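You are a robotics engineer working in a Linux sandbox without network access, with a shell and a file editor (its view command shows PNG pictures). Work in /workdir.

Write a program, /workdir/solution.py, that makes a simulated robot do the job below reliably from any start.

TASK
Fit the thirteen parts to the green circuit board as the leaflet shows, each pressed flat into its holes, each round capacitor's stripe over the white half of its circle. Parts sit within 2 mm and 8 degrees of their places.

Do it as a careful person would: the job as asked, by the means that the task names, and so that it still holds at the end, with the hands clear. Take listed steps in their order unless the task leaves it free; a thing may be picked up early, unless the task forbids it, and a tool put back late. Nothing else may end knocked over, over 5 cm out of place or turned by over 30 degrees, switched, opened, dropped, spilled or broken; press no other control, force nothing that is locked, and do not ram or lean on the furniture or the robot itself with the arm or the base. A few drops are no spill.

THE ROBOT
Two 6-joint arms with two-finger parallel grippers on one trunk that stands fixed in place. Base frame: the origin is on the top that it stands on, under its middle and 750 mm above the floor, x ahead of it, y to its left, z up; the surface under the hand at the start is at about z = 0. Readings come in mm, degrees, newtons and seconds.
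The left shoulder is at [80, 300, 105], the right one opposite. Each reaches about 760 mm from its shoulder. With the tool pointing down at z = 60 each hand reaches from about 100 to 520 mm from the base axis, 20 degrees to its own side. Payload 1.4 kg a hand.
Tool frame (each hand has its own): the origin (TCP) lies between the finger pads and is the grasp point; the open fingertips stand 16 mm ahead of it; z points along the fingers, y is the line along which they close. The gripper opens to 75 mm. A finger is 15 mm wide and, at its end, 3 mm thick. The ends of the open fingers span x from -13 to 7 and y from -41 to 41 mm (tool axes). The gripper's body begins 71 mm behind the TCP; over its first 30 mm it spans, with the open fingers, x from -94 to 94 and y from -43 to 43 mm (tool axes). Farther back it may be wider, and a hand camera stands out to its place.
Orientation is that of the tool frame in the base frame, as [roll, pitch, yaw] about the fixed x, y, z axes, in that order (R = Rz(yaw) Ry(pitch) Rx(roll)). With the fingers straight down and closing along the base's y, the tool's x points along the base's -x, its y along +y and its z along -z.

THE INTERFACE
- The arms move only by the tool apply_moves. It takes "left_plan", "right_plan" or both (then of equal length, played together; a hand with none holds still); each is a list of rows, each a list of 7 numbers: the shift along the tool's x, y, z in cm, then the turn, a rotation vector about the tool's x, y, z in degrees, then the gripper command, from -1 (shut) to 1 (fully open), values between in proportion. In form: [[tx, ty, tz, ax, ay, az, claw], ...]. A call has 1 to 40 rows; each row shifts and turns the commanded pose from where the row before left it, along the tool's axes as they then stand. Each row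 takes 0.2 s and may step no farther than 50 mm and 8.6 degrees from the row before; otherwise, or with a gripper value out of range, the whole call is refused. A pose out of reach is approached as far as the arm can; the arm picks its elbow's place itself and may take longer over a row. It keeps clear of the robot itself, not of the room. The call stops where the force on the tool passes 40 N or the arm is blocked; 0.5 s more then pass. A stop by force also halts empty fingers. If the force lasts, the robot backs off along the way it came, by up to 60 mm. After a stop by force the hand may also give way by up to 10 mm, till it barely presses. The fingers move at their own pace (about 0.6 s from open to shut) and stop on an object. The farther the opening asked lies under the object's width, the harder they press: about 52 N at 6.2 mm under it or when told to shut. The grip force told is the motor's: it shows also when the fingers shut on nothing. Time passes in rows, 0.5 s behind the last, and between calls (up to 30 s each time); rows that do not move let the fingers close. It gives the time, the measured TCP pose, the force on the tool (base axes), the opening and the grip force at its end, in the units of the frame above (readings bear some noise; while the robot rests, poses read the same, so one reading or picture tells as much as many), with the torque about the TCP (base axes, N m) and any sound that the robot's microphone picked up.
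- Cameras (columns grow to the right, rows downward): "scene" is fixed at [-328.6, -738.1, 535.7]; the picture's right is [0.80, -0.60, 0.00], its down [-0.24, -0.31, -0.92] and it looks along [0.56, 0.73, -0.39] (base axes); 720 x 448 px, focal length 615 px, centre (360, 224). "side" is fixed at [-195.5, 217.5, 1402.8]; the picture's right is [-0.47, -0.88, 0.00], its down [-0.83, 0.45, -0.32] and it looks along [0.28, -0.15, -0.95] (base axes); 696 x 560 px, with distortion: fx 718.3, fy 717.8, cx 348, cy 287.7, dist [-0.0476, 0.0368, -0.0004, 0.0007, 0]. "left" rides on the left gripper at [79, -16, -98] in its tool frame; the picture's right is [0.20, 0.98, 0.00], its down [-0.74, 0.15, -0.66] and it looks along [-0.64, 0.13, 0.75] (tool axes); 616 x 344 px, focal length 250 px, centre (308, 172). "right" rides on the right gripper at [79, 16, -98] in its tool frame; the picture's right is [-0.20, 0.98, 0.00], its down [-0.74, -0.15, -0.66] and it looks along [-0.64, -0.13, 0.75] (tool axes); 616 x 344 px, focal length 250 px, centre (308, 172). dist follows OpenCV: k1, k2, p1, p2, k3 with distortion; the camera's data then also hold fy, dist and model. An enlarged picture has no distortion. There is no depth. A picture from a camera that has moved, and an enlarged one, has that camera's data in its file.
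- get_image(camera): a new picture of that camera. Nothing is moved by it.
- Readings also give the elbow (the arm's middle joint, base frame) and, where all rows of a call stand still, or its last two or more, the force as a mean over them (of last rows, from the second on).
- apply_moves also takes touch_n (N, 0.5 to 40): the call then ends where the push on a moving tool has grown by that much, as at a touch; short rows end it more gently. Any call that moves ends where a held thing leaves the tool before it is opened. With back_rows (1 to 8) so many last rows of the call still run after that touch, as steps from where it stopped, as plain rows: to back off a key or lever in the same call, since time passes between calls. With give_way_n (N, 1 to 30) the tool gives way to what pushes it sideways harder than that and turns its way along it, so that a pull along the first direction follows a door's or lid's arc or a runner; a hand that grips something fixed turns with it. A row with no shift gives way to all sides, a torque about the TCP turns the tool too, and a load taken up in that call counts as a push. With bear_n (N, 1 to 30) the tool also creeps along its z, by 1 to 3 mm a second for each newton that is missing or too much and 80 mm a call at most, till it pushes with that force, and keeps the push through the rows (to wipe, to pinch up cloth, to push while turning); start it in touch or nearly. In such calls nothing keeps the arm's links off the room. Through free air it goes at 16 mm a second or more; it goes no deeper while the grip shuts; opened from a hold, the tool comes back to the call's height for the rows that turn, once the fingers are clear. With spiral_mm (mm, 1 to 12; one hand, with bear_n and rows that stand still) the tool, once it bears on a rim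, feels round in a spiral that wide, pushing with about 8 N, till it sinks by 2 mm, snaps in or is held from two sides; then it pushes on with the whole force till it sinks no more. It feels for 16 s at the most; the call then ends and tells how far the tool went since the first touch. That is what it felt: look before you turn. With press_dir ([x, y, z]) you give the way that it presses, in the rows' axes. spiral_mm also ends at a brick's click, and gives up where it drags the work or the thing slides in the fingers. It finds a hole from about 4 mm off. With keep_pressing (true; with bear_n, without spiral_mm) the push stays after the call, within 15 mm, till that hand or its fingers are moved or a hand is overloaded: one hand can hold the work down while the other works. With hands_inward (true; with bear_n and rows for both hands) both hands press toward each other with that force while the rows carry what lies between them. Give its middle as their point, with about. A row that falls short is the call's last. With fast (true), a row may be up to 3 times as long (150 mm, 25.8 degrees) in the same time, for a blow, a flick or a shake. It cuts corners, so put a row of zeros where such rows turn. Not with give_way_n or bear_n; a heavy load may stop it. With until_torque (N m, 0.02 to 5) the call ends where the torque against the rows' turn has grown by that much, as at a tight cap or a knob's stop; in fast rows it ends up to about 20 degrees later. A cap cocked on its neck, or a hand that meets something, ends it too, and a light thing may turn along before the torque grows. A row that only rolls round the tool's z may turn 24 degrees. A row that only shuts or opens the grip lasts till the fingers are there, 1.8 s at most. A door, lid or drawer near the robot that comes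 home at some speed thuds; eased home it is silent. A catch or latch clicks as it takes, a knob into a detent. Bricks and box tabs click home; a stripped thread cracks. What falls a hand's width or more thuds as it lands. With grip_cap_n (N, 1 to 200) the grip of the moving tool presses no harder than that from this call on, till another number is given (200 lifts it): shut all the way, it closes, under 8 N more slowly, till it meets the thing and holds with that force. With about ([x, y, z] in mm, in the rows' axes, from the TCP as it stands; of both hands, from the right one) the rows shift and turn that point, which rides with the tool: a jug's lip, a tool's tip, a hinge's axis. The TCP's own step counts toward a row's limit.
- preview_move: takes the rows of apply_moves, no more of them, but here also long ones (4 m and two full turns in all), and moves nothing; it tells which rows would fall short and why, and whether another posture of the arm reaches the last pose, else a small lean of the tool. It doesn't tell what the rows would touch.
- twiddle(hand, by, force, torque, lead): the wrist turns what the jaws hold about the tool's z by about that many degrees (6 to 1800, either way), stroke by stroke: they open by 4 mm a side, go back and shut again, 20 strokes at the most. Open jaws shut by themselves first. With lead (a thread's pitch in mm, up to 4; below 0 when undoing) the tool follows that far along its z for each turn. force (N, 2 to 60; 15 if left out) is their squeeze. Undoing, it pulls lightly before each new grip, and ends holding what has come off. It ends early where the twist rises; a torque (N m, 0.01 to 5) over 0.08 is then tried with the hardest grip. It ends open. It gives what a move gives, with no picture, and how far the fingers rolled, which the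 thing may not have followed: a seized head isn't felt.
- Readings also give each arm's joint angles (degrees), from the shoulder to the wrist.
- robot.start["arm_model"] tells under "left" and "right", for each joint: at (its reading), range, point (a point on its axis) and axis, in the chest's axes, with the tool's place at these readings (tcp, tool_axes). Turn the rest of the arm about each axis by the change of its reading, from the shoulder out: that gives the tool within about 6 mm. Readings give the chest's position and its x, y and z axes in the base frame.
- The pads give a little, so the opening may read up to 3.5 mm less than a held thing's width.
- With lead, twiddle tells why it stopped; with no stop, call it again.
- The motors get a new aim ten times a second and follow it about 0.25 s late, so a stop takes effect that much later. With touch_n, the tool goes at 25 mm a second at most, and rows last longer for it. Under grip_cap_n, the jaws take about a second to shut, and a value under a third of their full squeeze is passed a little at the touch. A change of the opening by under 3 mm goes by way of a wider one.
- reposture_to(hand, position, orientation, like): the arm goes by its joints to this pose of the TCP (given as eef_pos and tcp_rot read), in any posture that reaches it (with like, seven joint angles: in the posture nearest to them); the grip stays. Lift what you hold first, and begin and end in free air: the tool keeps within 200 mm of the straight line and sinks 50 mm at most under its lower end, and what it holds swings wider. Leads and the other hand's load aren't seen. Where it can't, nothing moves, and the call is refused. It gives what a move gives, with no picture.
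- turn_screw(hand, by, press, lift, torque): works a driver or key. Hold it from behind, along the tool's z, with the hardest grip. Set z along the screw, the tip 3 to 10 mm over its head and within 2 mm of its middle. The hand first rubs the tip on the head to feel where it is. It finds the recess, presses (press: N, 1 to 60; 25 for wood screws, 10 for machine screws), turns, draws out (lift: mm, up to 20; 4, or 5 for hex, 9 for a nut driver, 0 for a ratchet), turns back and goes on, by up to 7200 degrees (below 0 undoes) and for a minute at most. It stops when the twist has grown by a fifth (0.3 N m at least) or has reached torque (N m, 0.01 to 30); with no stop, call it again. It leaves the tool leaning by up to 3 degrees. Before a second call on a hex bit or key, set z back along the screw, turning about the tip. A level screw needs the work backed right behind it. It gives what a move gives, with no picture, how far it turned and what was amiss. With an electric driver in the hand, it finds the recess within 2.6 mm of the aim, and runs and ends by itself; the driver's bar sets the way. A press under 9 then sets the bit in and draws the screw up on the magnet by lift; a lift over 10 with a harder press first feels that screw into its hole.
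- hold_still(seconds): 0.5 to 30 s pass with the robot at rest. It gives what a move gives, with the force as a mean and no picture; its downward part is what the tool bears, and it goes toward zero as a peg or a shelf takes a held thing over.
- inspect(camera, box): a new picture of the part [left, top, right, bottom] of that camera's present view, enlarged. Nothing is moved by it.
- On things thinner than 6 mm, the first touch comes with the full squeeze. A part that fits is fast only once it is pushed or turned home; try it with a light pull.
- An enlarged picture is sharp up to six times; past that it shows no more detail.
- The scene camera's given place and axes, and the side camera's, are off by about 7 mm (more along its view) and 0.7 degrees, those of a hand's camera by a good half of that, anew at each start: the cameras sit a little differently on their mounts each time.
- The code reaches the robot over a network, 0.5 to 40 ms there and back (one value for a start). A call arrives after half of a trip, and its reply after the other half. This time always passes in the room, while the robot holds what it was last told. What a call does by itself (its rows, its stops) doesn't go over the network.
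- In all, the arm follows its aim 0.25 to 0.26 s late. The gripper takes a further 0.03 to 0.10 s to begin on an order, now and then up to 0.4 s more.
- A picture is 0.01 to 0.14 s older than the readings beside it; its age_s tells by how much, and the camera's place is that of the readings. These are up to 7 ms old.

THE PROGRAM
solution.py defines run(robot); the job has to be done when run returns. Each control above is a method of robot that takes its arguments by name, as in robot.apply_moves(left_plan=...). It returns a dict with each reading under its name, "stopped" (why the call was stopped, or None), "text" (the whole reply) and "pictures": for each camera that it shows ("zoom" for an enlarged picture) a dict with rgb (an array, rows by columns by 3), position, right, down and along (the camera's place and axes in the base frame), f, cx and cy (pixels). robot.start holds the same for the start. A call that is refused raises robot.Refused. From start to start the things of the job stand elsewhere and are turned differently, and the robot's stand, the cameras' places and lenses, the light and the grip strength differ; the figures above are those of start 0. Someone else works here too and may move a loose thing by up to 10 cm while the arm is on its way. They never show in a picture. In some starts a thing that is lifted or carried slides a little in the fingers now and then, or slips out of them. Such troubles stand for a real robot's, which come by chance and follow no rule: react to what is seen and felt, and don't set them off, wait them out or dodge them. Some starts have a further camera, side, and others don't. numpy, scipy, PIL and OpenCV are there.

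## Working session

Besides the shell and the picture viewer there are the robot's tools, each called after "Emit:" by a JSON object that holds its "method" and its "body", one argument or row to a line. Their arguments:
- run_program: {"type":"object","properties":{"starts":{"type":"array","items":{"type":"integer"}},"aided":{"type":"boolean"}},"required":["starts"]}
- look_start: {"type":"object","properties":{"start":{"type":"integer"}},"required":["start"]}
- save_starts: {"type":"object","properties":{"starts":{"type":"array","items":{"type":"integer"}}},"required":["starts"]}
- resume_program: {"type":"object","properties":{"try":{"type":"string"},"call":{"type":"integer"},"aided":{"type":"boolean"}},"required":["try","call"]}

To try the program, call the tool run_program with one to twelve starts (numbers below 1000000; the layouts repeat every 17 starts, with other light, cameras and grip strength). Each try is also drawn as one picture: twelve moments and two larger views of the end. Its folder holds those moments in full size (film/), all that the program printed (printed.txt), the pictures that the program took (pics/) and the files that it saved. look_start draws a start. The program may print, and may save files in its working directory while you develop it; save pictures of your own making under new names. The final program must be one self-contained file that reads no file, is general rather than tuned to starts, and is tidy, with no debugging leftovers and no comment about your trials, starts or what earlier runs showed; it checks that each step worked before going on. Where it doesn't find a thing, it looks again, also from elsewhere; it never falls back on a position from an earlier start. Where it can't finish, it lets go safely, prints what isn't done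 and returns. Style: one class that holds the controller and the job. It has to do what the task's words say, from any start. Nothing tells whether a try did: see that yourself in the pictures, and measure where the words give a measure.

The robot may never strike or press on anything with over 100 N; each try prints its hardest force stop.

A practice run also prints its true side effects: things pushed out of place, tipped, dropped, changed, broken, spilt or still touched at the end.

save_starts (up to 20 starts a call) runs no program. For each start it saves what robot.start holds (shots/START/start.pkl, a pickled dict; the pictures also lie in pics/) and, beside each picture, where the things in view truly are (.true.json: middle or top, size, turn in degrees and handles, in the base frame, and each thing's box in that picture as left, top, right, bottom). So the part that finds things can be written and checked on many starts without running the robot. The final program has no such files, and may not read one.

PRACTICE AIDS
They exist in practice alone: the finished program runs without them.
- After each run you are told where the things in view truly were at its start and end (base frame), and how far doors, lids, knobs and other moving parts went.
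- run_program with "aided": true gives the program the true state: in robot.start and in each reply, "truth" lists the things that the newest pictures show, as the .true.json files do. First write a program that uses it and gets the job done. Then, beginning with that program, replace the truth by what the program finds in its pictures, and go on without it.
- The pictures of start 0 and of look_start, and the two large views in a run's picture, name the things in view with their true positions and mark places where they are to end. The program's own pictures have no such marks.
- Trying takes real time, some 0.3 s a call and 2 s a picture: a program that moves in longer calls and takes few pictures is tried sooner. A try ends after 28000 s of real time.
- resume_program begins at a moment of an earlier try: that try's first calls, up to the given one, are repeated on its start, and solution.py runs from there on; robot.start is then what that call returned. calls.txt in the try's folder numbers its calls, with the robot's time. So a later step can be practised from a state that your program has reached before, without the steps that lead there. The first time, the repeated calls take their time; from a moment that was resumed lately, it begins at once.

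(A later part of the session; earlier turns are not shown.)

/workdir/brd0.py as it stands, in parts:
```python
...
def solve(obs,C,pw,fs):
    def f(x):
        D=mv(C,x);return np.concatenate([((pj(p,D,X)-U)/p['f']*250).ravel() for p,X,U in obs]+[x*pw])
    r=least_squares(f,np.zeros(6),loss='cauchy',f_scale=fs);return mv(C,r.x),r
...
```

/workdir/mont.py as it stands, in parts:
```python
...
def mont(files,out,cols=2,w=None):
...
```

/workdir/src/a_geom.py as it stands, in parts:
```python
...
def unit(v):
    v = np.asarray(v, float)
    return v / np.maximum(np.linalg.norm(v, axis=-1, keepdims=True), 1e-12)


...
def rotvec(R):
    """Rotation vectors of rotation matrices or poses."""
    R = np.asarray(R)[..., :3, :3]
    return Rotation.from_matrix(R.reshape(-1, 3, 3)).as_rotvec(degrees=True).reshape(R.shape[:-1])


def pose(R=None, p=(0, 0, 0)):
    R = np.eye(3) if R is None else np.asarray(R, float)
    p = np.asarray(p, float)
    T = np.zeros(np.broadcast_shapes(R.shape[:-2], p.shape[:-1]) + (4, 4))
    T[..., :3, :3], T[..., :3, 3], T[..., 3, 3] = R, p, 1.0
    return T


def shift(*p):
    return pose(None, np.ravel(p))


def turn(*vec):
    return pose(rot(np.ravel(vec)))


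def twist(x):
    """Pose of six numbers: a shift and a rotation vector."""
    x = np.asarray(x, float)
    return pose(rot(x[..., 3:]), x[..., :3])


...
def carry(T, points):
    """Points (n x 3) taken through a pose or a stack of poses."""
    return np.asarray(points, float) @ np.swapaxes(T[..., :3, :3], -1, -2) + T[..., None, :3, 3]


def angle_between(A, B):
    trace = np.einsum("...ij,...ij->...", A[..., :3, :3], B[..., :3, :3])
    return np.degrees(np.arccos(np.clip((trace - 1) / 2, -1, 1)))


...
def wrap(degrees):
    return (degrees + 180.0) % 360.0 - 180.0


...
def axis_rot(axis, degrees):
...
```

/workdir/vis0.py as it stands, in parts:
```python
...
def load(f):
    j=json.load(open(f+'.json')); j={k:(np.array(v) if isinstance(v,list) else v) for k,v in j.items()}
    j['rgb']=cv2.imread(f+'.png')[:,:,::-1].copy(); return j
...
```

View /workdir/tmp/a.png

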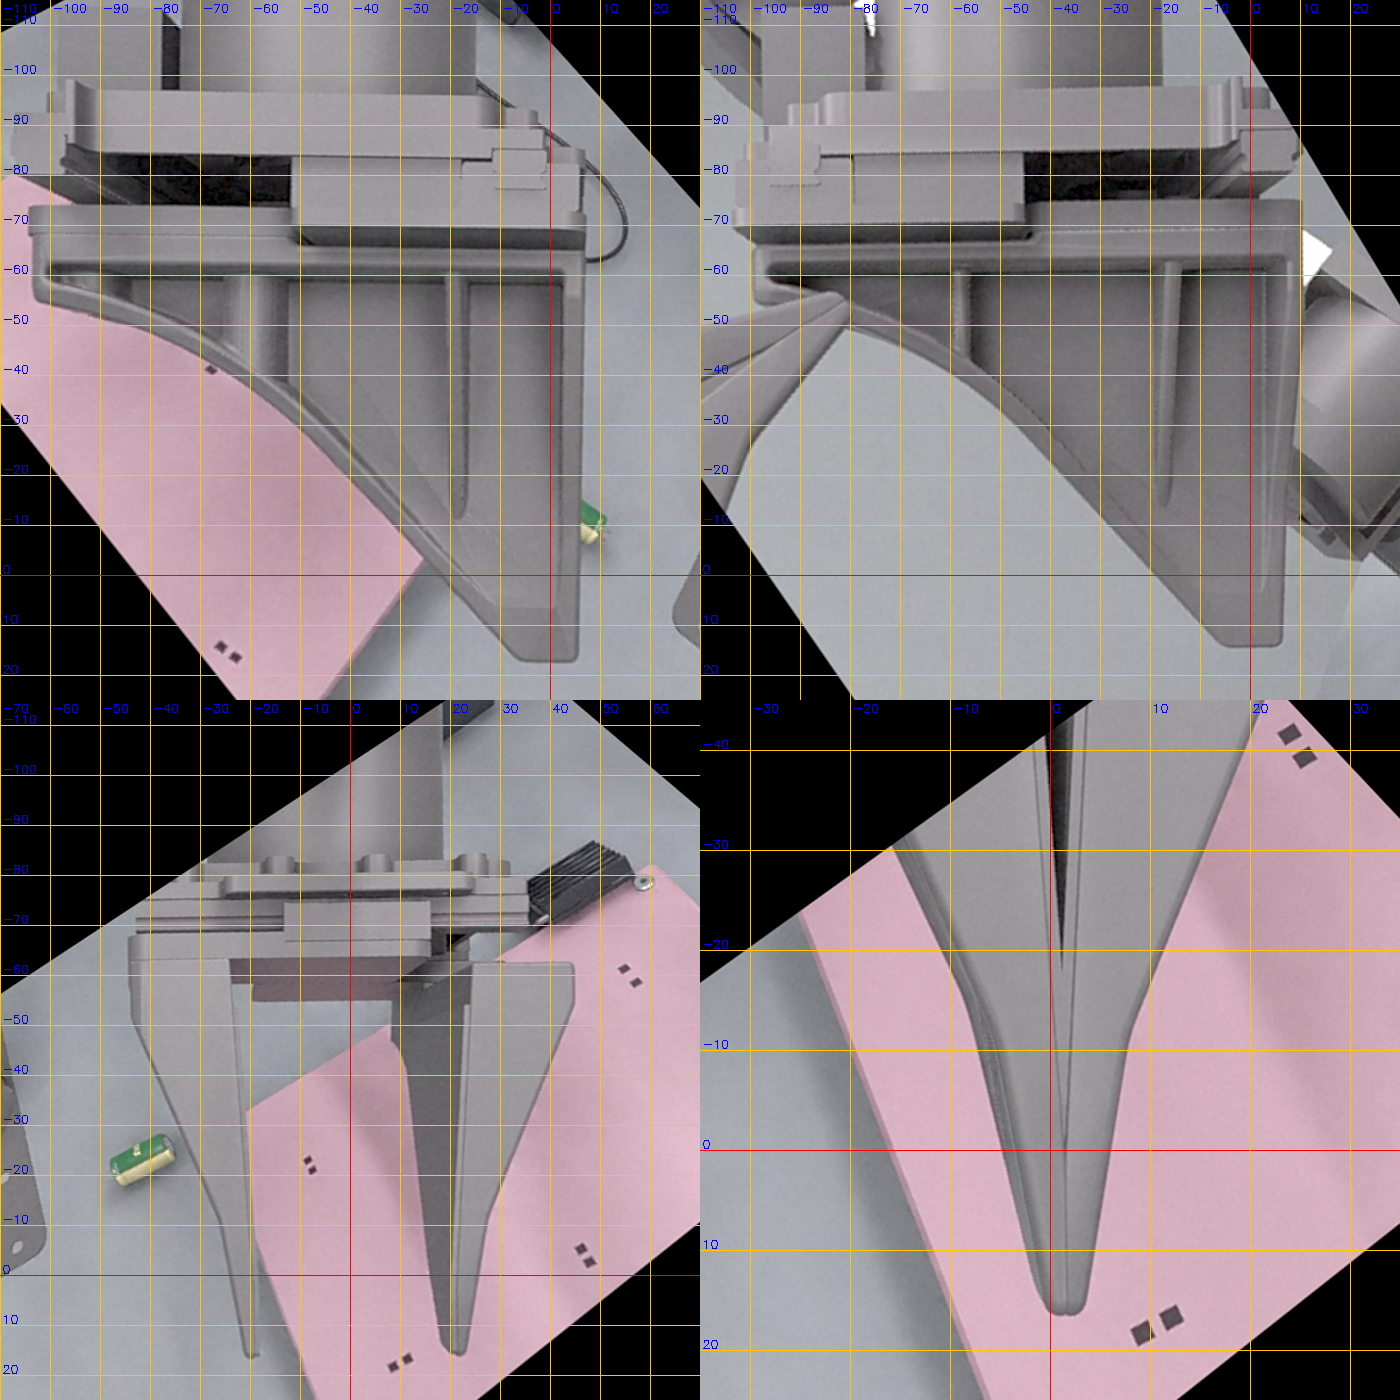

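```bash
cd /workdir
cat > src/b_shapes.py <<'E'


# ---------------------------------------------------------------- shapes

PAINTS = ("dark", "metal", "light", "yellow", "blue", "green", "cream", "copper", "red")
PIN_LENGTH = 4.5


def corners(x, y, z):
    """The corners of a box; each span is a pair or a half width."""
    spans = [(-s, s) if np.isscalar(s) else s for s in (x, y, z)]
    return np.array(np.meshgrid(*spans, indexing="ij"), float).reshape(3, -1).T


def bevelled(x, y, z, bevel):
    points = corners(x, y, z)
    inward = bevel * np.sign(points.mean(0) - points)
    return np.concatenate([points + inward * keep for keep in 1 - np.eye(3)])


def lathe(profile, at=(0, 0, 0), axis=2, sides=32):
    """The points of a round body, from (radius, height) pairs."""
    a = (np.arange(sides) + 0.5) * 2 * np.pi / sides
    rings = [np.c_[r * np.cos(a), r * np.sin(a), np.full(sides, h)] for r, h in profile]
    return np.roll(np.concatenate(rings), axis + 1, axis=1) + at


def faces_of(points):
    """The planes that bound a convex body: rows (n, d), with n . x + d below 0 inside."""
    return np.unique(ConvexHull(points).equations.round(5), axis=0)


def bundle(bodies):
    """Convex bodies, each given by its planes, packed for ray tests."""
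    return Record(planes=np.concatenate(bodies).astype(np.float32), first=np.cumsum([0] + [len(b) for b in bodies[:-1]]))


def hidden(pack, points, eye, grow):
    """Which points a packed set of bodies, grown by a margin, hides from the eye."""
    normals, offsets = pack.planes[:, :3], pack.planes[:, 3:] - np.float32(grow)
    here = normals @ points.T.astype(np.float32) + offsets
    there = normals @ eye.astype(np.float32)[:, None] + offsets
    crossing = here / (here - there + np.float32(1e-9))
    enter = np.where(here > 0, np.where(there > 0, 2, crossing), 0)
    leave = np.where(there > 0, crossing, 1)
    return (np.maximum.reduceat(enter, pack.first) < np.minimum.reduceat(leave, pack.first)).any(0)


def piece(points, paint, outline=1.0, crease=0.4, hides=True):
    """A convex piece of a model. Its outline and its creases count by these weights."""
    return Record(points=np.asarray(points, float), paint=paint, outline=outline, crease=crease, hides=hides)


def pins(*places):
    profile = [(0.1, -PIN_LENGTH), (0.6, 1.2 - PIN_LENGTH), (0.6, 0.0)]
    return [piece(lathe(profile, (x, y, 0), sides=8), "metal", 1.0, 0.0, False) for x, y in places]


def build_model(pieces, spacing=0.9):
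    """Sample points on the edges and the faces of the pieces."""
    edges, spots = [], []
    rng = np.random.default_rng(0)
    for p in pieces:
        hull = ConvexHull(p.points)
        normals = hull.equations[:, :3]
        one, corner = np.divmod(np.arange(hull.neighbors.size), 3)
        two = hull.neighbors.ravel()
        fold = (normals[one] * normals[two]).sum(1)
        keep = (one < two) & (fold < 0.9995)
        one, two, corner, fold = one[keep], two[keep], corner[keep], fold[keep]
        start = p.points[hull.simplices[one, (corner + 1) % 3]]
        along = p.points[hull.simplices[one, (corner + 2) % 3]] - start
        length = np.linalg.norm(along, axis=1)
        count = np.maximum(1, np.round(length / spacing)).astype(int)
        k = np.repeat(np.arange(len(count)), count)
        t = (np.arange(len(k)) - (np.cumsum(count) - count)[k] + 0.5) / count[k]
        share = np.minimum(length / count, 2 * spacing)[k] * (length[k] > 0.35)
        edges.append(np.c_[start[k] + t[:, None] * along[k], unit(along)[k], normals[one[k]], normals[two[k]],
                           share * p.outline, share * p.crease * (fold[k] < 0.85)])
        triangles = p.points[hull.simplices]
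        area = np.linalg.norm(np.cross(triangles[:, 1] - triangles[:, 0], triangles[:, 2] - triangles[:, 0]), axis=1) / 2
        count = int(np.ceil(area.sum() / 4))
        k = np.searchsorted(np.cumsum(area), (np.arange(count) + 0.5) * area.sum() / count)
        places = np.einsum("nc,ncd->nd", rng.dirichlet(np.ones(3), count), triangles[k])
        spots.append(np.c_[places, normals[k], np.full(count, area.sum() / count), np.full(count, PAINTS.index(p.paint))])
    edges, spots = np.concatenate(edges), np.concatenate(spots)
    cloud = np.concatenate([p.points for p in pieces])
    middle = (cloud.min(0) + cloud.max(0)) / 2
    return Record(edges=edges[edges[:, 12] + edges[:, 13] > 0], spots=spots, middle=middle, sketches=None,
                  radius=np.linalg.norm(cloud - middle, axis=1).max(),
                  body=bundle([faces_of(p.points) for p in pieces if p.hides]))


def capacitor_pieces(radius, height, bevel, disc, pitch, sleeve, stripe):
    can = [(radius - bevel, 2.2), (radius, 2.2 + bevel), (radius, height - bevel), (radius - bevel, height)]
    rim = [(radius - bevel, 0.0), (radius, bevel), (radius, 1.6), (radius - bevel, 2.2)]
    pieces = [piece(lathe(can), sleeve), piece(lathe(rim), sleeve, crease=0.0, hides=False),
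              piece(lathe([(radius - bevel, 0.0), (radius - bevel, 2.2)], sides=16), sleeve, 0.0, 0.0),
              piece(lathe([(disc, height - 1), (disc, height + 0.15)]), "light", 1.2, 1.2, False)]
    a = np.radians(180 + np.linspace(-STRIPE, STRIPE, 9))
    band = [(radius + 0.12, 0.8), (radius + 0.12, height - bevel), (radius - bevel, height + 0.12), (disc, height + 0.12)]
    points = np.concatenate([np.c_[r * np.cos(a), r * np.sin(a), np.full(len(a), h)] for r, h in band])
    return pieces + [piece(points, stripe, 1.2, 0.0, False)] + pins((-pitch, 0), (pitch, 0))


def sink_pieces(paint):
    fins = [piece(bevelled((x - 0.6, x + 0.6), (0.0, 7.0), (0, 32), 0.1), paint, 0.5, 0.0) for x in np.linspace(-17.4, 17.4, 7)]
    return fins + [piece(corners(18, (-2.2, 0.6), (0, 32)), paint),
                   piece(corners(7.8, (-6.9, -2.2), (4, 25)), "dark"),
                   piece(lathe([(2.6, -7.9), (2.6, -6.9)], (0, 0, 19.5), 1, 16), "metal", hides=False),
                   piece(corners(0.6, (-5, -4.2), (0, 4)), "metal", 0.5, 0.0, False)] + pins((-14, 1), (14, 1), (0, -4.6))
E
cat > src/d_fit.py <<'E'


# ---------------------------------------------------------------- fitting a model to pictures

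def project(view, points):
    """Pixels and depths of points."""
    local = (points - view.camera[:3, 3]) @ view.camera[:3, :3]
    depth = np.maximum(local[..., 2], 1e-3)
    return local[..., :2] / depth[..., None] * view.f + view.centre, depth


def sample(image, pixels):
    pixels = pixels.astype(np.float32)
    return cv2.remap(image, pixels[..., 0], pixels[..., 1], cv2.INTER_LINEAR, borderMode=cv2.BORDER_REPLICATE)


def in_picture(view, pixels, border=2):
    return ((pixels >= border) & (pixels <= np.array(view.rgb.shape[1::-1]) - 1 - border)).all(-1)


def tones(view):
    """The picture as brightness and two colour differences, evened out for its exposure."""
    if view.tones is None:
        root = np.sqrt(view.rgb.astype(np.float32) + 8)
        mix = np.array([[0.3, 0.5, 0.2], [1.0, -1.0, 0.0], [0.5, 0.5, -1.0]], np.float32)
        view.tones = cv2.GaussianBlur(cv2.transform(root / np.median(root[::8, ::8]), mix), (0, 0), 0.9)
    return view.tones


def seen_edges(model, eye):
    """Points, directions and weights of the edges that show from an eye, in the model's frame."""
    e = model.edges
    ray = eye - e[:, :3]
    one, two = (ray * e[:, 6:9]).sum(1) > 0, (ray * e[:, 9:12]).sum(1) > 0
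    weight = np.where(one != two, e[:, 12], e[:, 13] * one)
    k = np.flatnonzero(weight)
    k = k[~hidden(model.body, e[k, :3], eye, -0.05)]
    return e[k, :3], e[k, 3:6], weight[k] * np.linalg.norm(np.cross(e[k, 3:6], unit(ray[k])), axis=1)


def seen_spots(model, eye):
    """Points, seen areas and paints of the face spots that show from an eye."""
    s = model.spots
    facing = (unit(eye - s[:, :3]) * s[:, 3:6]).sum(1)
    k = np.flatnonzero(facing > 0.15)
    k = k[~hidden(model.body, s[k, :3], eye, -0.05)]
    return s[k, :3], s[k, 6] * facing[k], s[k, 7].astype(int)


def unscreened(view, points):
    clear = np.ones(len(points), bool)
    for frame, pack in view.screens:
        back = inv(frame)
        clear &= ~hidden(pack, carry(back, points), carry(back, [view.camera[:3, 3]])[0], 0.6)
    return clear


def trace_edges(model, T, view, slide, reach, thin=1):
    """Look across each of the model's edges for steps in the picture, up to reach mm to each side."""
    points, along, weight = (a[::thin] for a in seen_edges(model, carry(inv(T), [view.camera[:3, 3]])[0]))
    points, along = carry(T, points) + view.camera[:3, :2] @ slide, along @ T[:3, :3].T
    pixels, depth = project(view, points)
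    keep = in_picture(view, pixels, 4) & unscreened(view, points)
    if keep.sum() < 6:
        return None
    points, along, weight, pixels, depth = (a[keep] for a in (points, along, weight * thin, pixels, depth))
    across = unit(np.cross(along, points - view.camera[:3, 3]))
    scale = (view.f / depth)[:, None]
    normal = unit(across @ view.camera[:3, :2])
    gain = np.linalg.norm(across @ view.camera[:3, :2], axis=1)
    step = max(reach / 16, 0.7 / scale.mean())
    offsets = step * np.arange(-np.ceil(reach / step) - 2, np.ceil(reach / step) + 3)
    line = pixels[:, None] + (normal * scale)[:, None] * offsets[:, None]
    side = (normal[:, ::-1] * [1, -1] * scale * 0.35)[:, None]
    rows = [sample(tones(view), line + k * side) for k in (-1, 0, 1)]
    mean = (rows[0] + rows[1] + rows[2]) / 3
    rise = ((mean[:, 2:] - mean[:, :-2]) ** 2).sum(-1)
    stray = ((rows[2] - rows[0])[:, 1:-1] ** 2).sum(-1) * (step / 0.35) ** 2
    slope = np.sqrt(np.maximum(rise - stray, 0)) / min(1.0, 2 * step * scale.mean() / 3)
    before, peak, after = slope[:, :-2], slope[:, 1:-1], slope[:, 2:]
    strength = np.where((peak > before) & (peak >= after), peak ** 2 / (peak ** 2 + EDGE_STEP ** 2), 0)
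    best = np.argsort(-strength, axis=1)[:, :6]
    before, peak, after, strength = (np.take_along_axis(a, best, 1) for a in (before, peak, after, strength))
    offset = offsets[2:-2][best] + step * np.clip((before - after) / (2 * (before + after - 2 * peak) - 1e-9), -0.5, 0.5)
    return Record(points=points, across=across / gain[:, None], weight=weight, offset=offset, strength=strength, pixels=pixels)


EDGE_STEP = 0.035
FINE = ((0.9, 0.3, 0.15), (0.7, 0.15, 0.11))
WIDE = ((3.2, 1.6, 0.9), (2.2, 0.9, 0.5), (1.4, 0.5, 0.3))


def refine(model, T, views, stages, prior=None, slides=None):
    """Pull a model's pose onto the edges in the views.

    Each stage is (reach, first spread, last spread) in mm. The prior is a pose with an information matrix for
    shifts of the model's middle and turns about it. Each view may slide sideways by its own doubt.
    """
    slides = np.zeros((len(views), 2)) if slides is None else slides.copy()
    size = 6 + slides.size
    hold = np.repeat([1 / v.doubt ** 2 for v in views], 2)
    for reach, first, last in stages:
        centre = carry(T, [model.middle])[0]
        rows, traces = [], []
        for k, view in enumerate(views):
            trace = trace_edges(model, T, view, slides[k], reach, 2 if reach > 1.5 else 1)
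            if trace:
                J = np.zeros((len(trace.points), size))
                J[:, :3], J[:, 3:6] = trace.across, np.radians(np.cross(trace.points - centre, trace.across))
                J[:, 6 + 2 * k:8 + 2 * k] = trace.across @ view.camera[:3, :2]
                rows.append(J)
                traces.append(trace)
        if not traces:
            return None
        J = np.concatenate(rows)
        weight, offset, strength = (np.concatenate([getattr(t, n) for t in traces]) for n in ("weight", "offset", "strength"))
        base, pull = np.diag(np.r_[[1e-3] * 3, [3e-4] * 3, hold]), np.r_[np.zeros(6), -hold * slides.ravel()]
        if prior:
            wanted = np.r_[carry(prior[0], [model.middle])[0] - centre, rotvec(prior[0] @ inv(T))]
            base[:6, :6] += prior[1]
            pull[:6] = prior[1] @ wanted
        x = np.zeros(size)
        for spread in np.geomspace(first, last, 4):
            match = strength * np.exp(-0.5 * ((offset - (J @ x)[:, None]) / spread) ** 2)
            match *= (weight / (match.sum(1) + 0.3) / (4 * spread ** 2))[:, None]
            information = base + (J.T * match.sum(1)) @ J
            x = np.linalg.solve(information, pull + J.T @ (match * offset).sum(1))
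        T = shift(centre + x[:3]) @ turn(x[3:6]) @ shift(-centre) @ T
        slides += x[6:].reshape(-1, 2)
    support = (strength * np.exp(-0.5 * ((offset - (J @ x)[:, None]) / max(last, 0.16)) ** 2)).max(1)
    return Record(pose=T, slides=slides, support=support @ weight / weight.sum(), length=weight.sum(),
                  evidence=(support - 0.36) @ weight, spread=np.linalg.inv(information)[:6, :6])
E
cat > src/c_parts.py <<'E'


STRIPE = 37.5


def part_pieces(kind):
    """What a kind of part looks like. Its origin is the middle of its underside, its axes are the board's."""
    if kind == "film":
        return [piece(bevelled(5, 13, (0, 19), 0.8), "yellow")] + pins((0, -11), (0, 11))
    if kind == "varistor":
        return [piece(bevelled(4, 9, (0, 19), 0.8), "blue")] + pins((0, -3.8), (0, 3.8))
    if kind == "terminal":
        screws = [piece(lathe([(2.5, 14.0), (2.5, 15.4)], (-1, y, 0), sides=12), "metal", 1.2, 1.2, False) for y in (-3.8, 3.8)]
        mouths = [piece(corners((5, 6.1), (y - 2.2, y + 2.2), (2.5, 7.5)), "dark", 1.2, 1.2, False) for y in (-3.8, 3.8)]
        return [piece(bevelled(6, 8, (0, 15), 0.8), "green")] + screws + mouths + pins((-2, -3.8), (-2, 3.8))
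    if kind == "inlet":
        strips = [piece(corners((3, 8.2), (y - 1.3, y + 1.3), (0, 15.2)), "metal", 1.2, 0.3, False) for y in (-4.3, 4.3)]
        return [piece(bevelled((-1, 8), 12, (0, 15), 0.6), "dark"), piece(bevelled((-8, -1), 12, (0, 15), 0.4), "dark"),
                piece(corners((-8.1, -7), 9.5, (2.5, 12.5)), "dark", 0.7, 0.7, False)] + strips + pins((5, -4.3), (5, 4.3))
    if kind == "choke":
        flanges = [piece(corners((x - 0.5, x + 0.5), 8.3, (2.5, 20)), "dark", 0.7, 0.0) for x in (-9, 0, 9)]
        coils = [piece(lathe([(7.5, x - 4), (7.5, x + 4)], (0, 0, 12), 0, 24), "copper") for x in (-4.5, 4.5)]
        posts = [piece(corners((x - 1.2, x + 1.2), 2.7, (2.5, 20.3)), "dark") for x in (-10.8, 10.8)]
        return ([piece(bevelled(12, 9, (0, 2.5), 0.3), "dark"), piece(bevelled(12, 2.7, (20.3, 23), 0.3), "dark")]
                + flanges + coils + posts + pins((-6.5, -5), (6.5, -5), (-6.5, 5), (6.5, 5)))
    if kind == "transformer":
        bulge = np.r_[corners(10.5, 13.5, (7, 26)), corners(6, 18, (10.5, 22.5))]
        return [piece(bevelled(17, 19, (0, 4), 0.4), "dark"), piece(bevelled(18, 13, (4, 29.5), 1.0), "yellow"),
                piece(bulge, "yellow", 0.4, 0.0),
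                piece(lathe([(2.7, 28.5), (2.7, 29.7)], (-12, -8.5, 0), sides=16), "red", 3.0, 3.0, False)
                ] + pins((-8, 15), (8, 15), (-13, -15), (13, -15))
    if kind == "coil":
        return [piece(lathe([(6.1, 0), (6.5, 0.4), (6.5, 2.5)]), "dark"), piece(lathe([(6.35, 2.5), (6.35, 18.3)]), "copper"),
                piece(lathe([(3.8, 18.3), (3.8, 21), (3.3, 21.5)], sides=24), "dark")] + pins((-3, 0), (3, 0))
    if kind == "small capacitor":
        return capacitor_pieces(6.5, 25, 0.6, 4.0, 2.5, "green", "cream")
    if kind == "large capacitor":
        return capacitor_pieces(12.5, 32, 0.8, 7.8, 5.0, "dark", "light")
    return sink_pieces("metal" if kind == "silver sink" else "dark")
E
cat > dev.py <<'E'
import glob,pickle,sys,os
for _f in sorted(glob.glob('/workdir/src/[a-l]_*.py')): exec(compile(open(_f).read(),_f,'exec'))
np.set_printoptions(precision=2,suppress=True,linewidth=200)
from mont import mont
LONG=dict(trafo='transformer',small='small capacitor',large='large capacitor',silver='silver sink',black='black sink')
def mkview(p,C,doubt=1.5): return Record(rgb=p['rgb'],f=p['f'],centre=np.array([p['cx'],p['cy']])-.5,camera=C,doubt=doubt,screens=[],tones=None)
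def overlay(model,T,view,slide=(0,0),S=340,pad=1.08,draw=True):
    ctr=carry(T,[model.middle])[0]+view.camera[:3,:2]@np.array(slide,float);C=view.camera;al=unit(ctr-C[:3,3]);r=unit(np.cross(al,UP+[.01,0,0]));R=np.stack([r,np.cross(al,r),al],1)
    f=S/2/(model.radius*pad)*np.linalg.norm(ctr-C[:3,3]);v=Record(camera=pose(R,C[:3,3]),f=f,centre=np.array([S/2-.5]*2))
    g=np.stack(np.meshgrid(np.arange(S),np.arange(S)),-1);rays=np.dstack([(g-v.centre)/f,np.ones((S,S))])@R.T
    im=sample(view.rgb,project(view,C[:3,3]+rays*100)[0]);im=(255*(im[:,:,::-1]/255.)**.7).astype(np.uint8).copy()
    if draw:
        p,a,w=seen_edges(model,carry(inv(T),[C[:3,3]])[0]);p=carry(T,p)+C[:3,:2]@np.array(slide,float);ok=unscreened(view,p)
        for u,ww in zip(project(v,p[ok])[0],w[ok]): cv2.circle(im,tuple(np.round(u*16).astype(int).tolist()),11,(0,0,255) if ww>.45 else (255,0,255),-1,cv2.LINE_AA,4)
    return im
E
cat mont.py
```

```text
import sys,cv2,numpy as np
def mont(files,out,cols=2,w=None):
    ims=[cv2.imread(f) if isinstance(f,str) else f for f in files]
    if w: ims=[cv2.resize(i,(w,int(i.shape[0]*w/i.shape[1])),interpolation=cv2.INTER_AREA if i.shape[1]>w else cv2.INTER_CUBIC) for i in ims]
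    H=max(i.shape[0] for i in ims);W=max(i.shape[1] for i in ims)
    rows=(len(ims)+cols-1)//cols
    o=np.zeros((rows*H,cols*W,3),np.uint8)
    for k,i in enumerate(ims):
        o[k//cols*H:k//cols*H+i.shape[0],k%cols*W:k%cols*W+i.shape[1]]=i
        if isinstance(files[k],str): cv2.putText(o,files[k].split('/')[-1][:-4],(k%cols*W+3,k//cols*H+14),0,0.5,(0,255,255),1)
    cv2.imwrite(out,o)
if __name__=='__main__':
    mont(sys.argv[4:],sys.argv[1],int(sys.argv[2]),int(sys.argv[3]) or None)
```

```bash
cd /workdir && cat > src/e_search.py <<'E'


# ---------------------------------------------------------------- searching for a model's pose

def ramp(x, low, high):
    return np.clip((x - low) / (high - low), 0, 1)


def paint_odds(rgb, white, level):
    """For each paint, how much each pixel's colour speaks for it, from -1 to 1.

    white is the bench's tint in this camera, level its brightness in this picture.
    """
    hue, tint, value = cv2.split(cv2.cvtColor((rgb.astype(np.float32) + 3) / white.astype(np.float32), cv2.COLOR_RGB2HSV))
    bright = value / level

    def coloured(middle, half, least, full):
        return ramp(np.abs(wrap(hue - middle)), half + 10, half) * ramp(tint, least, full)

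    grey = ramp(tint, 0.42, 0.25)
    glare = ramp(rgb.min(-1), 200, 235)
    odds = {"dark": grey * (1.7 * ramp(bright, 0.9, 0.4) + 0.3) - 1,
            "metal": grey * (1 + 0.3 * ramp(bright, 1.1, 1.4)) - 1,
            "light": grey * (0.4 + 0.6 * ramp(bright, 0.4, 0.8) + 0.6 * ramp(bright, 1.0, 1.4)) - 1,
            "yellow": np.maximum(2 * coloured(52, 14, 0.1, 0.3), 1.2 * glare) - 1,
            "blue": 2 * coloured(208, 12, 0.2, 0.4) - 1,
            "green": 2 * coloured(132, 25, 0.12, 0.3) - 1,
            "cream": np.maximum(2 * coloured(50, 16, 0.1, 0.22), glare) - 1,
            "copper": 2 * coloured(20, 12, 0.2, 0.4) - 1,
            "red": 2 * coloured(358, 10, 0.3, 0.5) - 1}
    return np.stack([odds[name] for name in PAINTS], -1).astype(np.float32)


def close_up(view, centre, half, grain=0.25):
    """A square cut from a view, aimed at a point and so many mm to the pixel there."""
    eye = view.camera[:3, 3]
    along = unit(centre - eye)
    right = unit(np.cross(view.camera[:3, 1], along))
    size = 2 * int(half / grain)
    cut = Record(camera=pose(np.stack([right, np.cross(along, right), along], 1), eye),
                 f=np.linalg.norm(centre - eye) / grain, centre=np.full(2, size / 2 - 0.5))
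    lens = [np.array([[v.f, 0, v.centre[0]], [0, v.f, v.centre[1]], [0, 0, 1]]) for v in (view, cut)]
    warp = lens[0] @ view.camera[:3, :3].T @ cut.camera[:3, :3] @ np.linalg.inv(lens[1])
    flags = cv2.INTER_LINEAR | cv2.WARP_INVERSE_MAP
    cut.rgb, cut.tones = (cv2.warpPerspective(a, warp, (size, size), flags=flags, borderMode=cv2.BORDER_REPLICATE)
                          for a in (view.rgb, tones(view)))
    steps = np.linspace(-half, half, 48)
    grid = centre + (steps[:, None, None] * cut.camera[:3, 1] + steps[:, None] * right).reshape(-1, 3)
    valid = (in_picture(view, project(view, grid)[0]) & unscreened(view, grid)).reshape(48, 48).astype(np.uint8)
    cut.valid = cv2.resize(cv2.erode(valid, np.ones((3, 3))), (size, size), interpolation=cv2.INTER_NEAREST).astype(np.float32)
    return cut


def cue_maps(view, centre, half):
    """Coarse maps of edge directions and of paints around a point."""
    cut = close_up(view, centre, half)
    gx, gy = (cv2.Sobel(cut.tones, cv2.CV_32F, *d, scale=0.25) for d in ((1, 0), (0, 1)))
    field = np.dstack([(gx * gx - gy * gy).sum(-1), 2 * (gx * gy).sum(-1)])
    field *= (cut.valid / (np.linalg.norm(field, axis=-1) + 2 * EDGE_STEP ** 2))[..., None]
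    size = (len(field) // 2,) * 2
    field, rgb, valid = (cv2.resize(a, size, interpolation=cv2.INTER_AREA) for a in (field, cut.rgb, cut.valid))
    value = (rgb / view.white).max(-1)
    grey = (valid > 0.5) & ((rgb / view.white).min(-1) > 0.8 * value)
    level = np.percentile(value[grey], 65) if grey.sum() > 50 else np.median(value)
    paints = paint_odds(rgb, view.white, level) * valid[..., None]
    lines = []
    for blur in (3.2, 1.6):
        spread = cv2.GaussianBlur(field, (0, 0), blur) * (1.7 * blur)
        spread /= np.maximum(np.linalg.norm(spread, axis=-1, keepdims=True), 1)
        lines.append(np.dstack([spread, valid]))
    return Record(camera=cut.camera, f=cut.f / 2, centre=np.full(2, size[0] / 2 - 0.5), size=size[0], lines=lines,
                  paints=paints, soft_paints=cv2.blur(paints, (5, 5)))


def spiral_directions(count):
    k = np.arange(count) + 0.5
    z, a = 1 - 2 * k / count, k * np.pi * (3 - 5 ** 0.5)
    return np.c_[np.sqrt(1 - z * z) * np.cos(a), np.sqrt(1 - z * z) * np.sin(a), z]


OUTLOOKS = spiral_directions(140).astype(np.float32)
PAINT_WORTH = 0.12


def sketches(model):
    """For each way to look at a model, a few points that stand for its edges and faces."""
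    if model.sketches is None:
        def spread(weight, count):
            return np.searchsorted(np.cumsum(weight), (np.arange(count) + 0.5) * weight.sum() / count)

        rows = []
        for outlook in OUTLOOKS:
            points, along, weight = seen_edges(model, model.middle + 170 * outlook)
            spots, area, paint = seen_spots(model, model.middle + 170 * outlook)
            e, s = spread(weight, 48), spread(area, 32)
            rows.append((np.r_[points[e] - model.middle, spots[s] - model.middle, along[e]].T, weight.sum(), area.sum(), paint[s]))
        columns = [np.array(c) for c in zip(*rows)]
        model.sketches = Record(points=columns[0].astype(np.float32), length=columns[1], area=columns[2], paint=columns[3])
    return model.sketches


def rough_scores(model, turns, middles, maps, level):
    """How well many poses of a model, given by their turns and middles, fit the coarse maps."""
    sketch = sketches(model)
    total = np.zeros(len(turns))
    for m in maps:
        R = (m.camera[:3, :3].T @ turns).astype(np.float32)
        t = ((middles - m.camera[:3, 3]) @ m.camera[:3, :3]).astype(np.float32)
        outlook = np.argmin(np.einsum("ni,nij->nj", t, R) @ OUTLOOKS.T, axis=1)
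        local = R @ sketch.points[outlook]
        points = local[:, :, :80] + t[:, :, None]
        pixels = np.clip(points[:, :2] * (np.float32(m.f) / points[:, 2:]) + np.float32(m.size / 2), 0, m.size - 1).astype(np.int32)
        index = pixels[:, 1] * m.size + pixels[:, 0]
        dx, dy = local[:, 0, 80:], local[:, 1, 80:]
        line = m.lines[level].reshape(-1, 3).take(index[:, :48], axis=0)
        fit = (line[..., 0] * (dy * dy - dx * dx) - 2 * line[..., 1] * dx * dy) / (dx * dx + dy * dy + 1e-3) - 0.25 * line[..., 2]
        paint = m.soft_paints.ravel().take(index[:, 48:] * len(PAINTS) + sketch.paint[outlook])
        total += fit.mean(1) * sketch.length[outlook] + PAINT_WORTH * paint.mean(1) * sketch.area[outlook]
    return total


def climb(model, turns, middles, maps, rng, keep=6, swing=12.0):
    """Improve the best of many trial poses by random steps; gives the best few that differ, and their scores."""
    scores = rough_scores(model, turns, middles, maps, 0)
    for count, level, size in ((40, 0, 1.0), (30, 0, 0.7), (20, 1, 0.45), (12, 1, 0.3), (keep, 1, 0.0)):
        order, chosen = np.argsort(-scores)[:400], []
        while len(order) and len(chosen) < count:
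            k = order[0]
            chosen.append(k)
            near = angle_between(turns[order], turns[k]) < 1.2 * swing
            order = order[~(near & (np.linalg.norm(middles[order] - middles[k], axis=1) < 4))]
        turns, middles, scores = turns[chosen], middles[chosen], scores[chosen]
        if size:
            steps = rng.normal(size=(len(chosen), 28, 6)) * size * rng.uniform(0.2, 1, (len(chosen), 28, 1))
            steps[:, 0] = 0
            turns = (rot(steps[..., 3:] * swing) @ turns[:, None]).reshape(-1, 3, 3)
            middles = (steps[..., :3] * 3 + middles[:, None]).reshape(-1, 3)
            scores = rough_scores(model, turns, middles, maps, level)
    return pose(turns, middles - turns @ model.middle), scores


def paint_score(model, fit, maps):
    """The colours' evidence for a fitted pose, and the area that it rests on."""
    total = seen = 0.0
    for m, slide in zip(maps, fit.slides):
        spots, area, paint = seen_spots(model, carry(inv(fit.pose), [m.camera[:3, 3]])[0])
        pixels = project(m, carry(fit.pose, spots) + m.camera[:3, :2] @ slide)[0]
        x, y = np.clip(np.round(pixels), 0, m.size - 1).astype(int).T
        total += m.paints[y, x, paint] @ (area * np.where(paint == PAINTS.index("red"), 4, 1))
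        seen += m.lines[0][y, x, 2] @ area
    return total, max(seen, 1.0)


def polish(model, T, views, maps, stages, prior=None, slides=None):
    fit = refine(model, T, views, stages, prior, slides)
    if fit:
        total, seen = paint_score(model, fit, maps)
        fit.colour, fit.score = total / seen, fit.evidence + PAINT_WORTH * total
    return fit


def best_fit(fits):
    return max(filter(None, fits), key=lambda fit: fit.score, default=None)


def settle_twins(kind, fit, views, maps):
    """Try the poses in which a part's body looks alike, and keep the best; its lead tells how clear that is."""
    model = kind.model
    poses = fit.pose @ kind.twins
    if kind.round:
        scores = rough_scores(model, poses[:, :3, :3], carry(poses, [model.middle])[:, 0], maps, 1).reshape(2, -1)
        peaks = (scores >= np.roll(scores, 1, 1)) & (scores >= np.roll(scores, -1, 1))
        poses = poses.reshape(2, -1, 4, 4)[np.arange(2)[:, None], np.argsort(np.where(peaks, -scores, 1e9))[:, :3]].reshape(-1, 4, 4)
    fits = [fit] + [polish(model, T, views, maps, WIDE[2:] + FINE[:1], slides=fit.slides) for T in poses]
    best = best_fit(fits)
    rival = best_fit(f for f in fits if f and angle_between(f.pose, best.pose @ kind.symmetries).min() > 25)
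    lead = best.score - (rival.score if rival else 0)
    best = polish(model, best.pose, views, maps, FINE, slides=best.slides)
    if best:
        best.lead = lead
    return best


def rough_poses(kind, maps, centre, floor, rng, doubt=4.0, count=2400):
    """Likely poses of a part that lies about a point, most of them at rest on a floor of that height."""
    rests = kind.rests[rng.integers(len(kind.rests), size=count)]
    middles = centre + doubt * rng.normal(size=(count, 3))
    middles[:, 2] = floor + carry(rests, [kind.model.middle])[:, 0, 2]
    turns = axis_rot(2, rng.uniform(0, 360, count)) @ rests[:, :3, :3]
    askew = count // 3
    turns[:askew] = rot(22 * rng.normal(size=(askew, 3))) @ turns[:askew]
    middles[:askew, 2] += rng.uniform(0, 10, askew)
    return climb(kind.model, turns, middles, maps, rng)


def find_pose(kind, views, maps, poses):
    fit = best_fit(polish(kind.model, T, views, maps, WIDE[1:] + FINE[:1]) for T in poses)
    return fit and settle_twins(kind, fit, views, maps)
E
cat >> src/c_parts.py <<'E'


# Size of the body, its pins, the paint that marks it out, and whether it is round.
KINDS = {"terminal": ((12, 16, 15), ((-2, -3.8), (-2, 3.8)), "green", False),
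         "inlet": ((16, 24, 15), ((5, -4.3), (5, 4.3)), "dark", False),
         "varistor": ((8, 18, 19), ((0, -3.8), (0, 3.8)), "blue", False),
         "film": ((10, 26, 19), ((0, -11), (0, 11)), "yellow", False),
         "coil": ((13, 13, 21.5), ((-3, 0), (3, 0)), "copper", True),
         "choke": ((24, 18, 23), ((-6.5, -5), (6.5, -5), (-6.5, 5), (6.5, 5)), "copper", False),
         "small capacitor": ((13, 13, 25), ((-2.5, 0), (2.5, 0)), "green", True),
         "transformer": ((36, 38, 29.5), ((-8, 15), (8, 15), (-13, -15), (13, -15)), "yellow", False),
         "large capacitor": ((25, 25, 32), ((-5, 0), (5, 0)), "dark", True),
         "silver sink": ((36, 14, 32), ((-14, 1), (14, 1), (0, -4.6)), "metal", False),
         "black sink": ((36, 14, 32), ((-14, 1), (14, 1), (0, -4.6)), "dark", False)}


def resting_poses(cloud, weight_at):
    """The poses in which a convex body stays put on a level floor."""
    hull = ConvexHull(cloud)
    poses = []
    for plane in np.unique(hull.equations.round(4), axis=0):
        face = cloud[np.abs(cloud @ plane[:3] + plane[3]) < 0.02]
        axis = np.cross(plane[:3], -UP)
        tilt = np.degrees(np.arccos(np.clip(-plane[2], -1, 1)))
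        T = pose(rot(tilt * (unit(axis) if np.linalg.norm(axis) > 1e-6 else np.array([1.0, 0, 0]))), [0, 0, -plane[3]])
        outline = cv2.convexHull(carry(T, face)[:, :2].astype(np.float32))
        if cv2.pointPolygonTest(outline, tuple(carry(T, [weight_at])[0, :2]), True) > 0.3:
            poses.append(T)
    return np.array(poses)


def build_kind(name):
    size, places, paint, is_round = KINDS[name]
    size = np.array(size, float)
    centre = np.array([0, 0, size[2] / 2])
    flips = [(0, 0, 0), (180, 0, 0)] + ([] if is_round else [(0, 180, 0), (0, 0, 180)])
    twins = twist([(0, 0, 0) + f for f in flips])
    if is_round:
        twins = (twins[:, None] @ pose(axis_rot(2, np.arange(0, 360, 10.0)))).reshape(-1, 4, 4)
        body = lathe([(size[0] / 2, 0), (size[0] / 2, size[2])], sides=12)
    else:
        body = corners(size[0] / 2, size[1] / 2, (0, size[2]))
        for axis in range(3):
            if abs(size[axis - 1] - size[axis - 2]) < 2.5:
                twins = np.concatenate([twins, twins @ turn(90 * np.eye(3)[axis])])
    tips = np.array([(x, y, -PIN_LENGTH) for x, y in places])
    rests = resting_poses(np.r_[body, tips], centre)
    if name == "large capacitor":
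        rests = np.concatenate([rests, [shift(0, 0, PIN_LENGTH)] * 4])
    either_way = name in ("film", "varistor", "coil", "choke")
    return Record(name=name, size=size, centre=centre, paint=paint, round=is_round, body=body, tips=tips,
                  model=build_model(part_pieces(name)), twins=shift(centre) @ twins @ shift(-centre),
                  rests=np.concatenate([rests, [np.eye(4)]]), symmetries=pose(axis_rot(2, [0.0, 180.0][:1 + either_way])))
E
cat > t_fit.py <<'E'
from dev import *
V=pickle.load(open('tmp/views.pkl','rb'));K={}
rng=np.random.default_rng(0);out={};ims=[]
# table tint per start and camera is approximated per view set
for key,d in V.items():
    name=LONG.get(key[0],key[0])
    if len(sys.argv)>1 and key[0] not in sys.argv[1:]:continue
    if name not in K: t=time.time();K[name]=build_kind(name);sketches(K[name].model);print(name,'build',round(time.time()-t,2),len(K[name].model.edges),len(K[name].rests))
    k=K[name];vs=[mkview(p,p['C']) for p in d['views']]
    if not vs: continue
    px=np.concatenate([v.rgb[::6,::6].reshape(-1,3) for v in vs]).astype(float)+3;c=px/px.mean(1,keepdims=True);w=np.median(c[(c.max(1)-c.min(1))<.35],0)
    for v in vs:v.white=w;v.doubt=2
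    ctr=np.array(d['truth']['centre'],float);t=time.time()
    use=vs[:4];maps=[cue_maps(v,ctr,k.model.radius+16) for v in use];t1=time.time()
    poses,sc=rough_poses(k,maps,ctr,14 if d['truth']['foot_top_z'][0]>8 else 0,rng,5);t2=time.time()
    f=find_pose(k,use,maps,poses);t3=time.time()
    mid=carry(f.pose,[k.model.middle])[0]
    print(key,len(vs),'t',np.array([t1-t,t2-t1,t3-t2]),'rough',sc[:3],'d',mid-ctr,'tilt %.0f/%.0f'%(np.degrees(np.arccos(f.pose[2,2])),d['truth']['tilt']),'sup %.2f col %.2f score %.0f lead %.0f'%(f.support,f.colour,f.score,f.lead))
    out[key]=(f.pose,w);ims+=[overlay(k.model,f.pose,v,s,230) for v,s in list(zip(use,f.slides))[:2]]
pickle.dump(out,open('tmp/fits.pkl','wb'))
for i in range(0,len(ims),36): mont(ims[i:i+36],f'tmp/a{i//36}.png',6)
E
time python3 t_fit.py
```

```text
inlet build 0.09 1284 7
('inlet', '0', 0) 7 t [0.07 0.05 0.4 ] rough [304.76 245.09 228.35] d [ 0.6   0.56 -0.04] tilt 19/19 sup 0.58 col 0.45 score 323 lead 36
film build 0.04 576 6
('film', '0', 1) 7 t [0.05 0.04 0.18] rough [541.81 519.85 514.  ] d [-0.01  1.4   0.22] tilt 90/90 sup 0.75 col 0.90 score 457 lead 20
varistor build 0.04 488 8
('varistor', '0', 2) 7 t [0.05 0.03 0.2 ] rough [249.33 246.49 244.47] d [-0.21  1.24 -3.03] tilt 91/90 sup 0.52 col 0.70 score 191 lead 29
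choke build 0.27 2224 9
('choke', '0', 3) 7 t [0.06 0.04 0.59] rough [299.91 296.52 224.64] d [ 2.03  4.29 -4.82] tilt 1/0 sup 0.43 col 0.49 score 220 lead 234
large capacitor build 0.16 2661 26
('large', '0', 4) 7 t [0.06 0.04 0.33] rough [520.95 509.61 501.01] d [-0.07  0.07  0.41] tilt 0/0 sup 0.61 col 0.33 score 385 lead 1
silver sink build 0.36 3200 7
('silver', '0', 5) 7 t [0.07 0.04 0.47] rough [404.43 376.06 373.74] d [-0.23 -0.79 -2.58] tilt 90/90 sup 0.59 col 0.10 score 265 lead 35
transformer build 0.19 2192 9
('trafo', '0', 6) 7 t [0.07 0.04 0.53] rough [1108.2   932.    760.26] d [ 2.84  1.52 -0.49] tilt 17/17 sup 0.43 col 0.81 score 611 lead 85
black sink build 0.38 3200 7
('black', '0', 7) 7 t [0.07 0.04 0.46] rough [793.81 784.12 781.4 ] d [11.03  5.9  -3.07] tilt 90/90 sup 0.66 col 0.90 score 721 lead 6
terminal build 0.05 672 7
('terminal', '0', 8) 7 t [0.04 0.03 0.23] rough [294.94 262.7  213.43] d [ 7.32  1.93 -1.03] tilt 27/27 sup 0.65 col 0.66 score 257 lead 18
coil build 0.08 1112 14
('coil', '0', 9) 7 t [0.04 0.04 0.19] rough [167.87 163.76 159.6 ] d [ 7.32  0.23 -0.28] tilt 90/90 sup 0.54 col 0.59 score 156 lead 11
small capacitor build 0.09 1731 14
('small', '0', 10) 7 t [0.05 0.04 0.21] rough [278.23 257.61 255.81] d [10.22  1.91 -6.3 ] tilt 91/90 sup 0.66 col 0.50 score 259 lead 1
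('small', '0', 11) 7 t [0.05 0.04 0.21] rough [415.57 409.98 376.38] d [11.04  0.73 -7.46] tilt 91/90 sup 0.78 col 0.32 score 338 lead 57
('inlet', '1', 0) 7 t [0.05 0.04 0.44] rough [363.74 361.04 329.35] d [2.72 0.72 0.15] tilt 19/19 sup 0.75 col 0.73 score 564 lead 33
('film', '1', 1) 7 t [0.05 0.04 0.18] rough [340.79 320.66 314.05] d [ 1.99  2.29 -2.41] tilt 90/90 sup 0.74 col 0.66 score 345 lead 37
('varistor', '1', 2) 7 t [0.04 0.03 0.21] rough [290.45 285.6  280.  ] d [ 2.39  0.42 -2.11] tilt 90/90 sup 0.63 col 0.95 score 292 lead 46
('choke', '1', 3) 7 t [0.05 0.04 0.6 ] rough [441.12 439.42 312.21] d [-0.8   0.84 -4.27] tilt 1/0 sup 0.53 col 0.62 score 386 lead 369
('large', '1', 4) 7 t [0.06 0.04 0.34] rough [599.57 597.43 596.72] d [-0.44  0.38 -4.58] tilt 1/0 sup 0.73 col 0.25 score 530 lead 64
('silver', '1', 5) 7 t [0.07 0.04 0.49] rough [423.04 313.82 305.96] d [ 3.81 -0.96 -5.49] tilt 90/90 sup 0.55 col 0.30 score 360 lead 131
('trafo', '1', 6) 7 t [0.08 0.04 0.53] rough [1006.37  903.96  844.27] d [ 2.13 -1.36 -0.64] tilt 0/0 sup 0.43 col 0.84 score 641 lead 76
('small', '1', 10) 7 t [0.05 0.03 0.22] rough [404.43 341.28 340.97] d [ 2.15 -3.7  -5.07] tilt 90/90 sup 0.70 col 0.53 score 330 lead 50
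('small', '1', 12) 7 t [0.05 0.04 0.22] rough [321.38 303.68 297.62] d [ 3.58 -1.3  -4.25] tilt 90/90 sup 0.72 col 0.38 score 311 lead 63
('black', '1', 7) 7 t [0.07 0.04 0.47] rough [608.23 579.9  574.28] d [17.33  3.92 -2.49] tilt 89/90 sup 0.60 col 0.94 score 584 lead 31
('terminal', '1', 8) 7 t [0.04 0.05 0.26] rough [164.53 158.19 153.13] d [12.57  4.55 -2.87] tilt 89/90 sup 0.47 col 0.44 score 123 lead 17
('coil', '1', 9) 7 t [0.05 0.04 0.19] rough [252.47 251.37 239.1 ] d [14.13 -1.69  0.97] tilt 92/90 sup 0.69 col 0.86 score 254 lead 21
('small', '1', 11) 7 t [0.05 0.04 0.22] rough [156.88 129.39 128.31] d [14.43  2.97 -3.22] tilt 90/90 sup 0.53 col 0.06 score 132 lead 38
('inlet', '2', 0) 7 t [0.05 0.04 0.42] rough [305.3  199.85 197.86] d [12.09  2.93 -1.41] tilt 19/19 sup 0.73 col 0.41 score 470 lead 42
('film', '2', 1) 7 t [0.05 0.04 0.18] rough [426.65 417.01 411.64] d [14.02  3.03  0.44] tilt 90/90 sup 0.74 col 0.99 score 423 lead 29
('varistor', '2', 2) 7 t [0.04 0.04 0.21] rough [274.4  255.12 252.05] d [10.26  5.68 -2.83] tilt 92/90 sup 0.63 col 0.91 score 258 lead 32
('choke', '2', 3) 7 t [0.06 0.04 0.62] rough [385.23 375.29 372.45] d [12.9   5.26 -3.53] tilt 1/0 sup 0.53 col 0.57 score 364 lead 303
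('large', '2', 4) 7 t [0.06 0.04 0.35] rough [539.61 444.23 438.01] d [13.25  3.21 -3.11] tilt 90/90 sup 0.62 col 0.41 score 459 lead 10
('silver', '2', 5) 7 t [0.07 0.04 0.5 ] rough [442.36 384.55 368.06] d [12.24  4.07 -5.39] tilt 90/90 sup 0.61 col 0.16 score 333 lead 28
('trafo', '2', 6) 7 t [0.09 0.04 0.53] rough [1022.32  867.56  719.41] d [11.1   1.9   0.11] tilt 1/0 sup 0.44 col 0.84 score 636 lead 76
('coil', '2', 9) 7 t [0.04 0.03 0.2 ] rough [215.4  204.7  201.74] d [12.42  6.06  0.69] tilt 89/90 sup 0.69 col 0.87 score 237 lead 29
('black', '2', 7) 7 t [0.08 0.05 0.55] rough [631.47 564.69 523.77] d [ -4.7  -10.93  -5.57] tilt 91/89 sup 0.55 col 0.88 score 589 lead 17
('terminal', '2', 8) 7 t [0.04 0.04 0.24] rough [251.4  243.18 214.73] d [ 2.66 -9.3  -4.96] tilt 90/90 sup 0.62 col 0.84 score 238 lead 43
('small', '2', 10) 7 t [0.05 0.04 0.22] rough [342.04 289.47 272.6 ] d [-4.51  2.09 -7.19] tilt 90/90 sup 0.73 col 0.29 score 307 lead 37
('small', '2', 11) 7 t [0.05 0.04 0.22] rough [322.81 305.59 303.85] d [-9.41 -3.37 -4.51] tilt 91/90 sup 0.70 col 0.47 score 313 lead 26
('small', '2', 12) 7 t [0.05 0.03 0.21] rough [209.18 206.74 195.67] d [-8.35 -6.71 -1.45] tilt 89/90 sup 0.64 col 0.45 score 235 lead 0
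real	0m19.672s
user	0m27.527s
sys	0m0.531s
```

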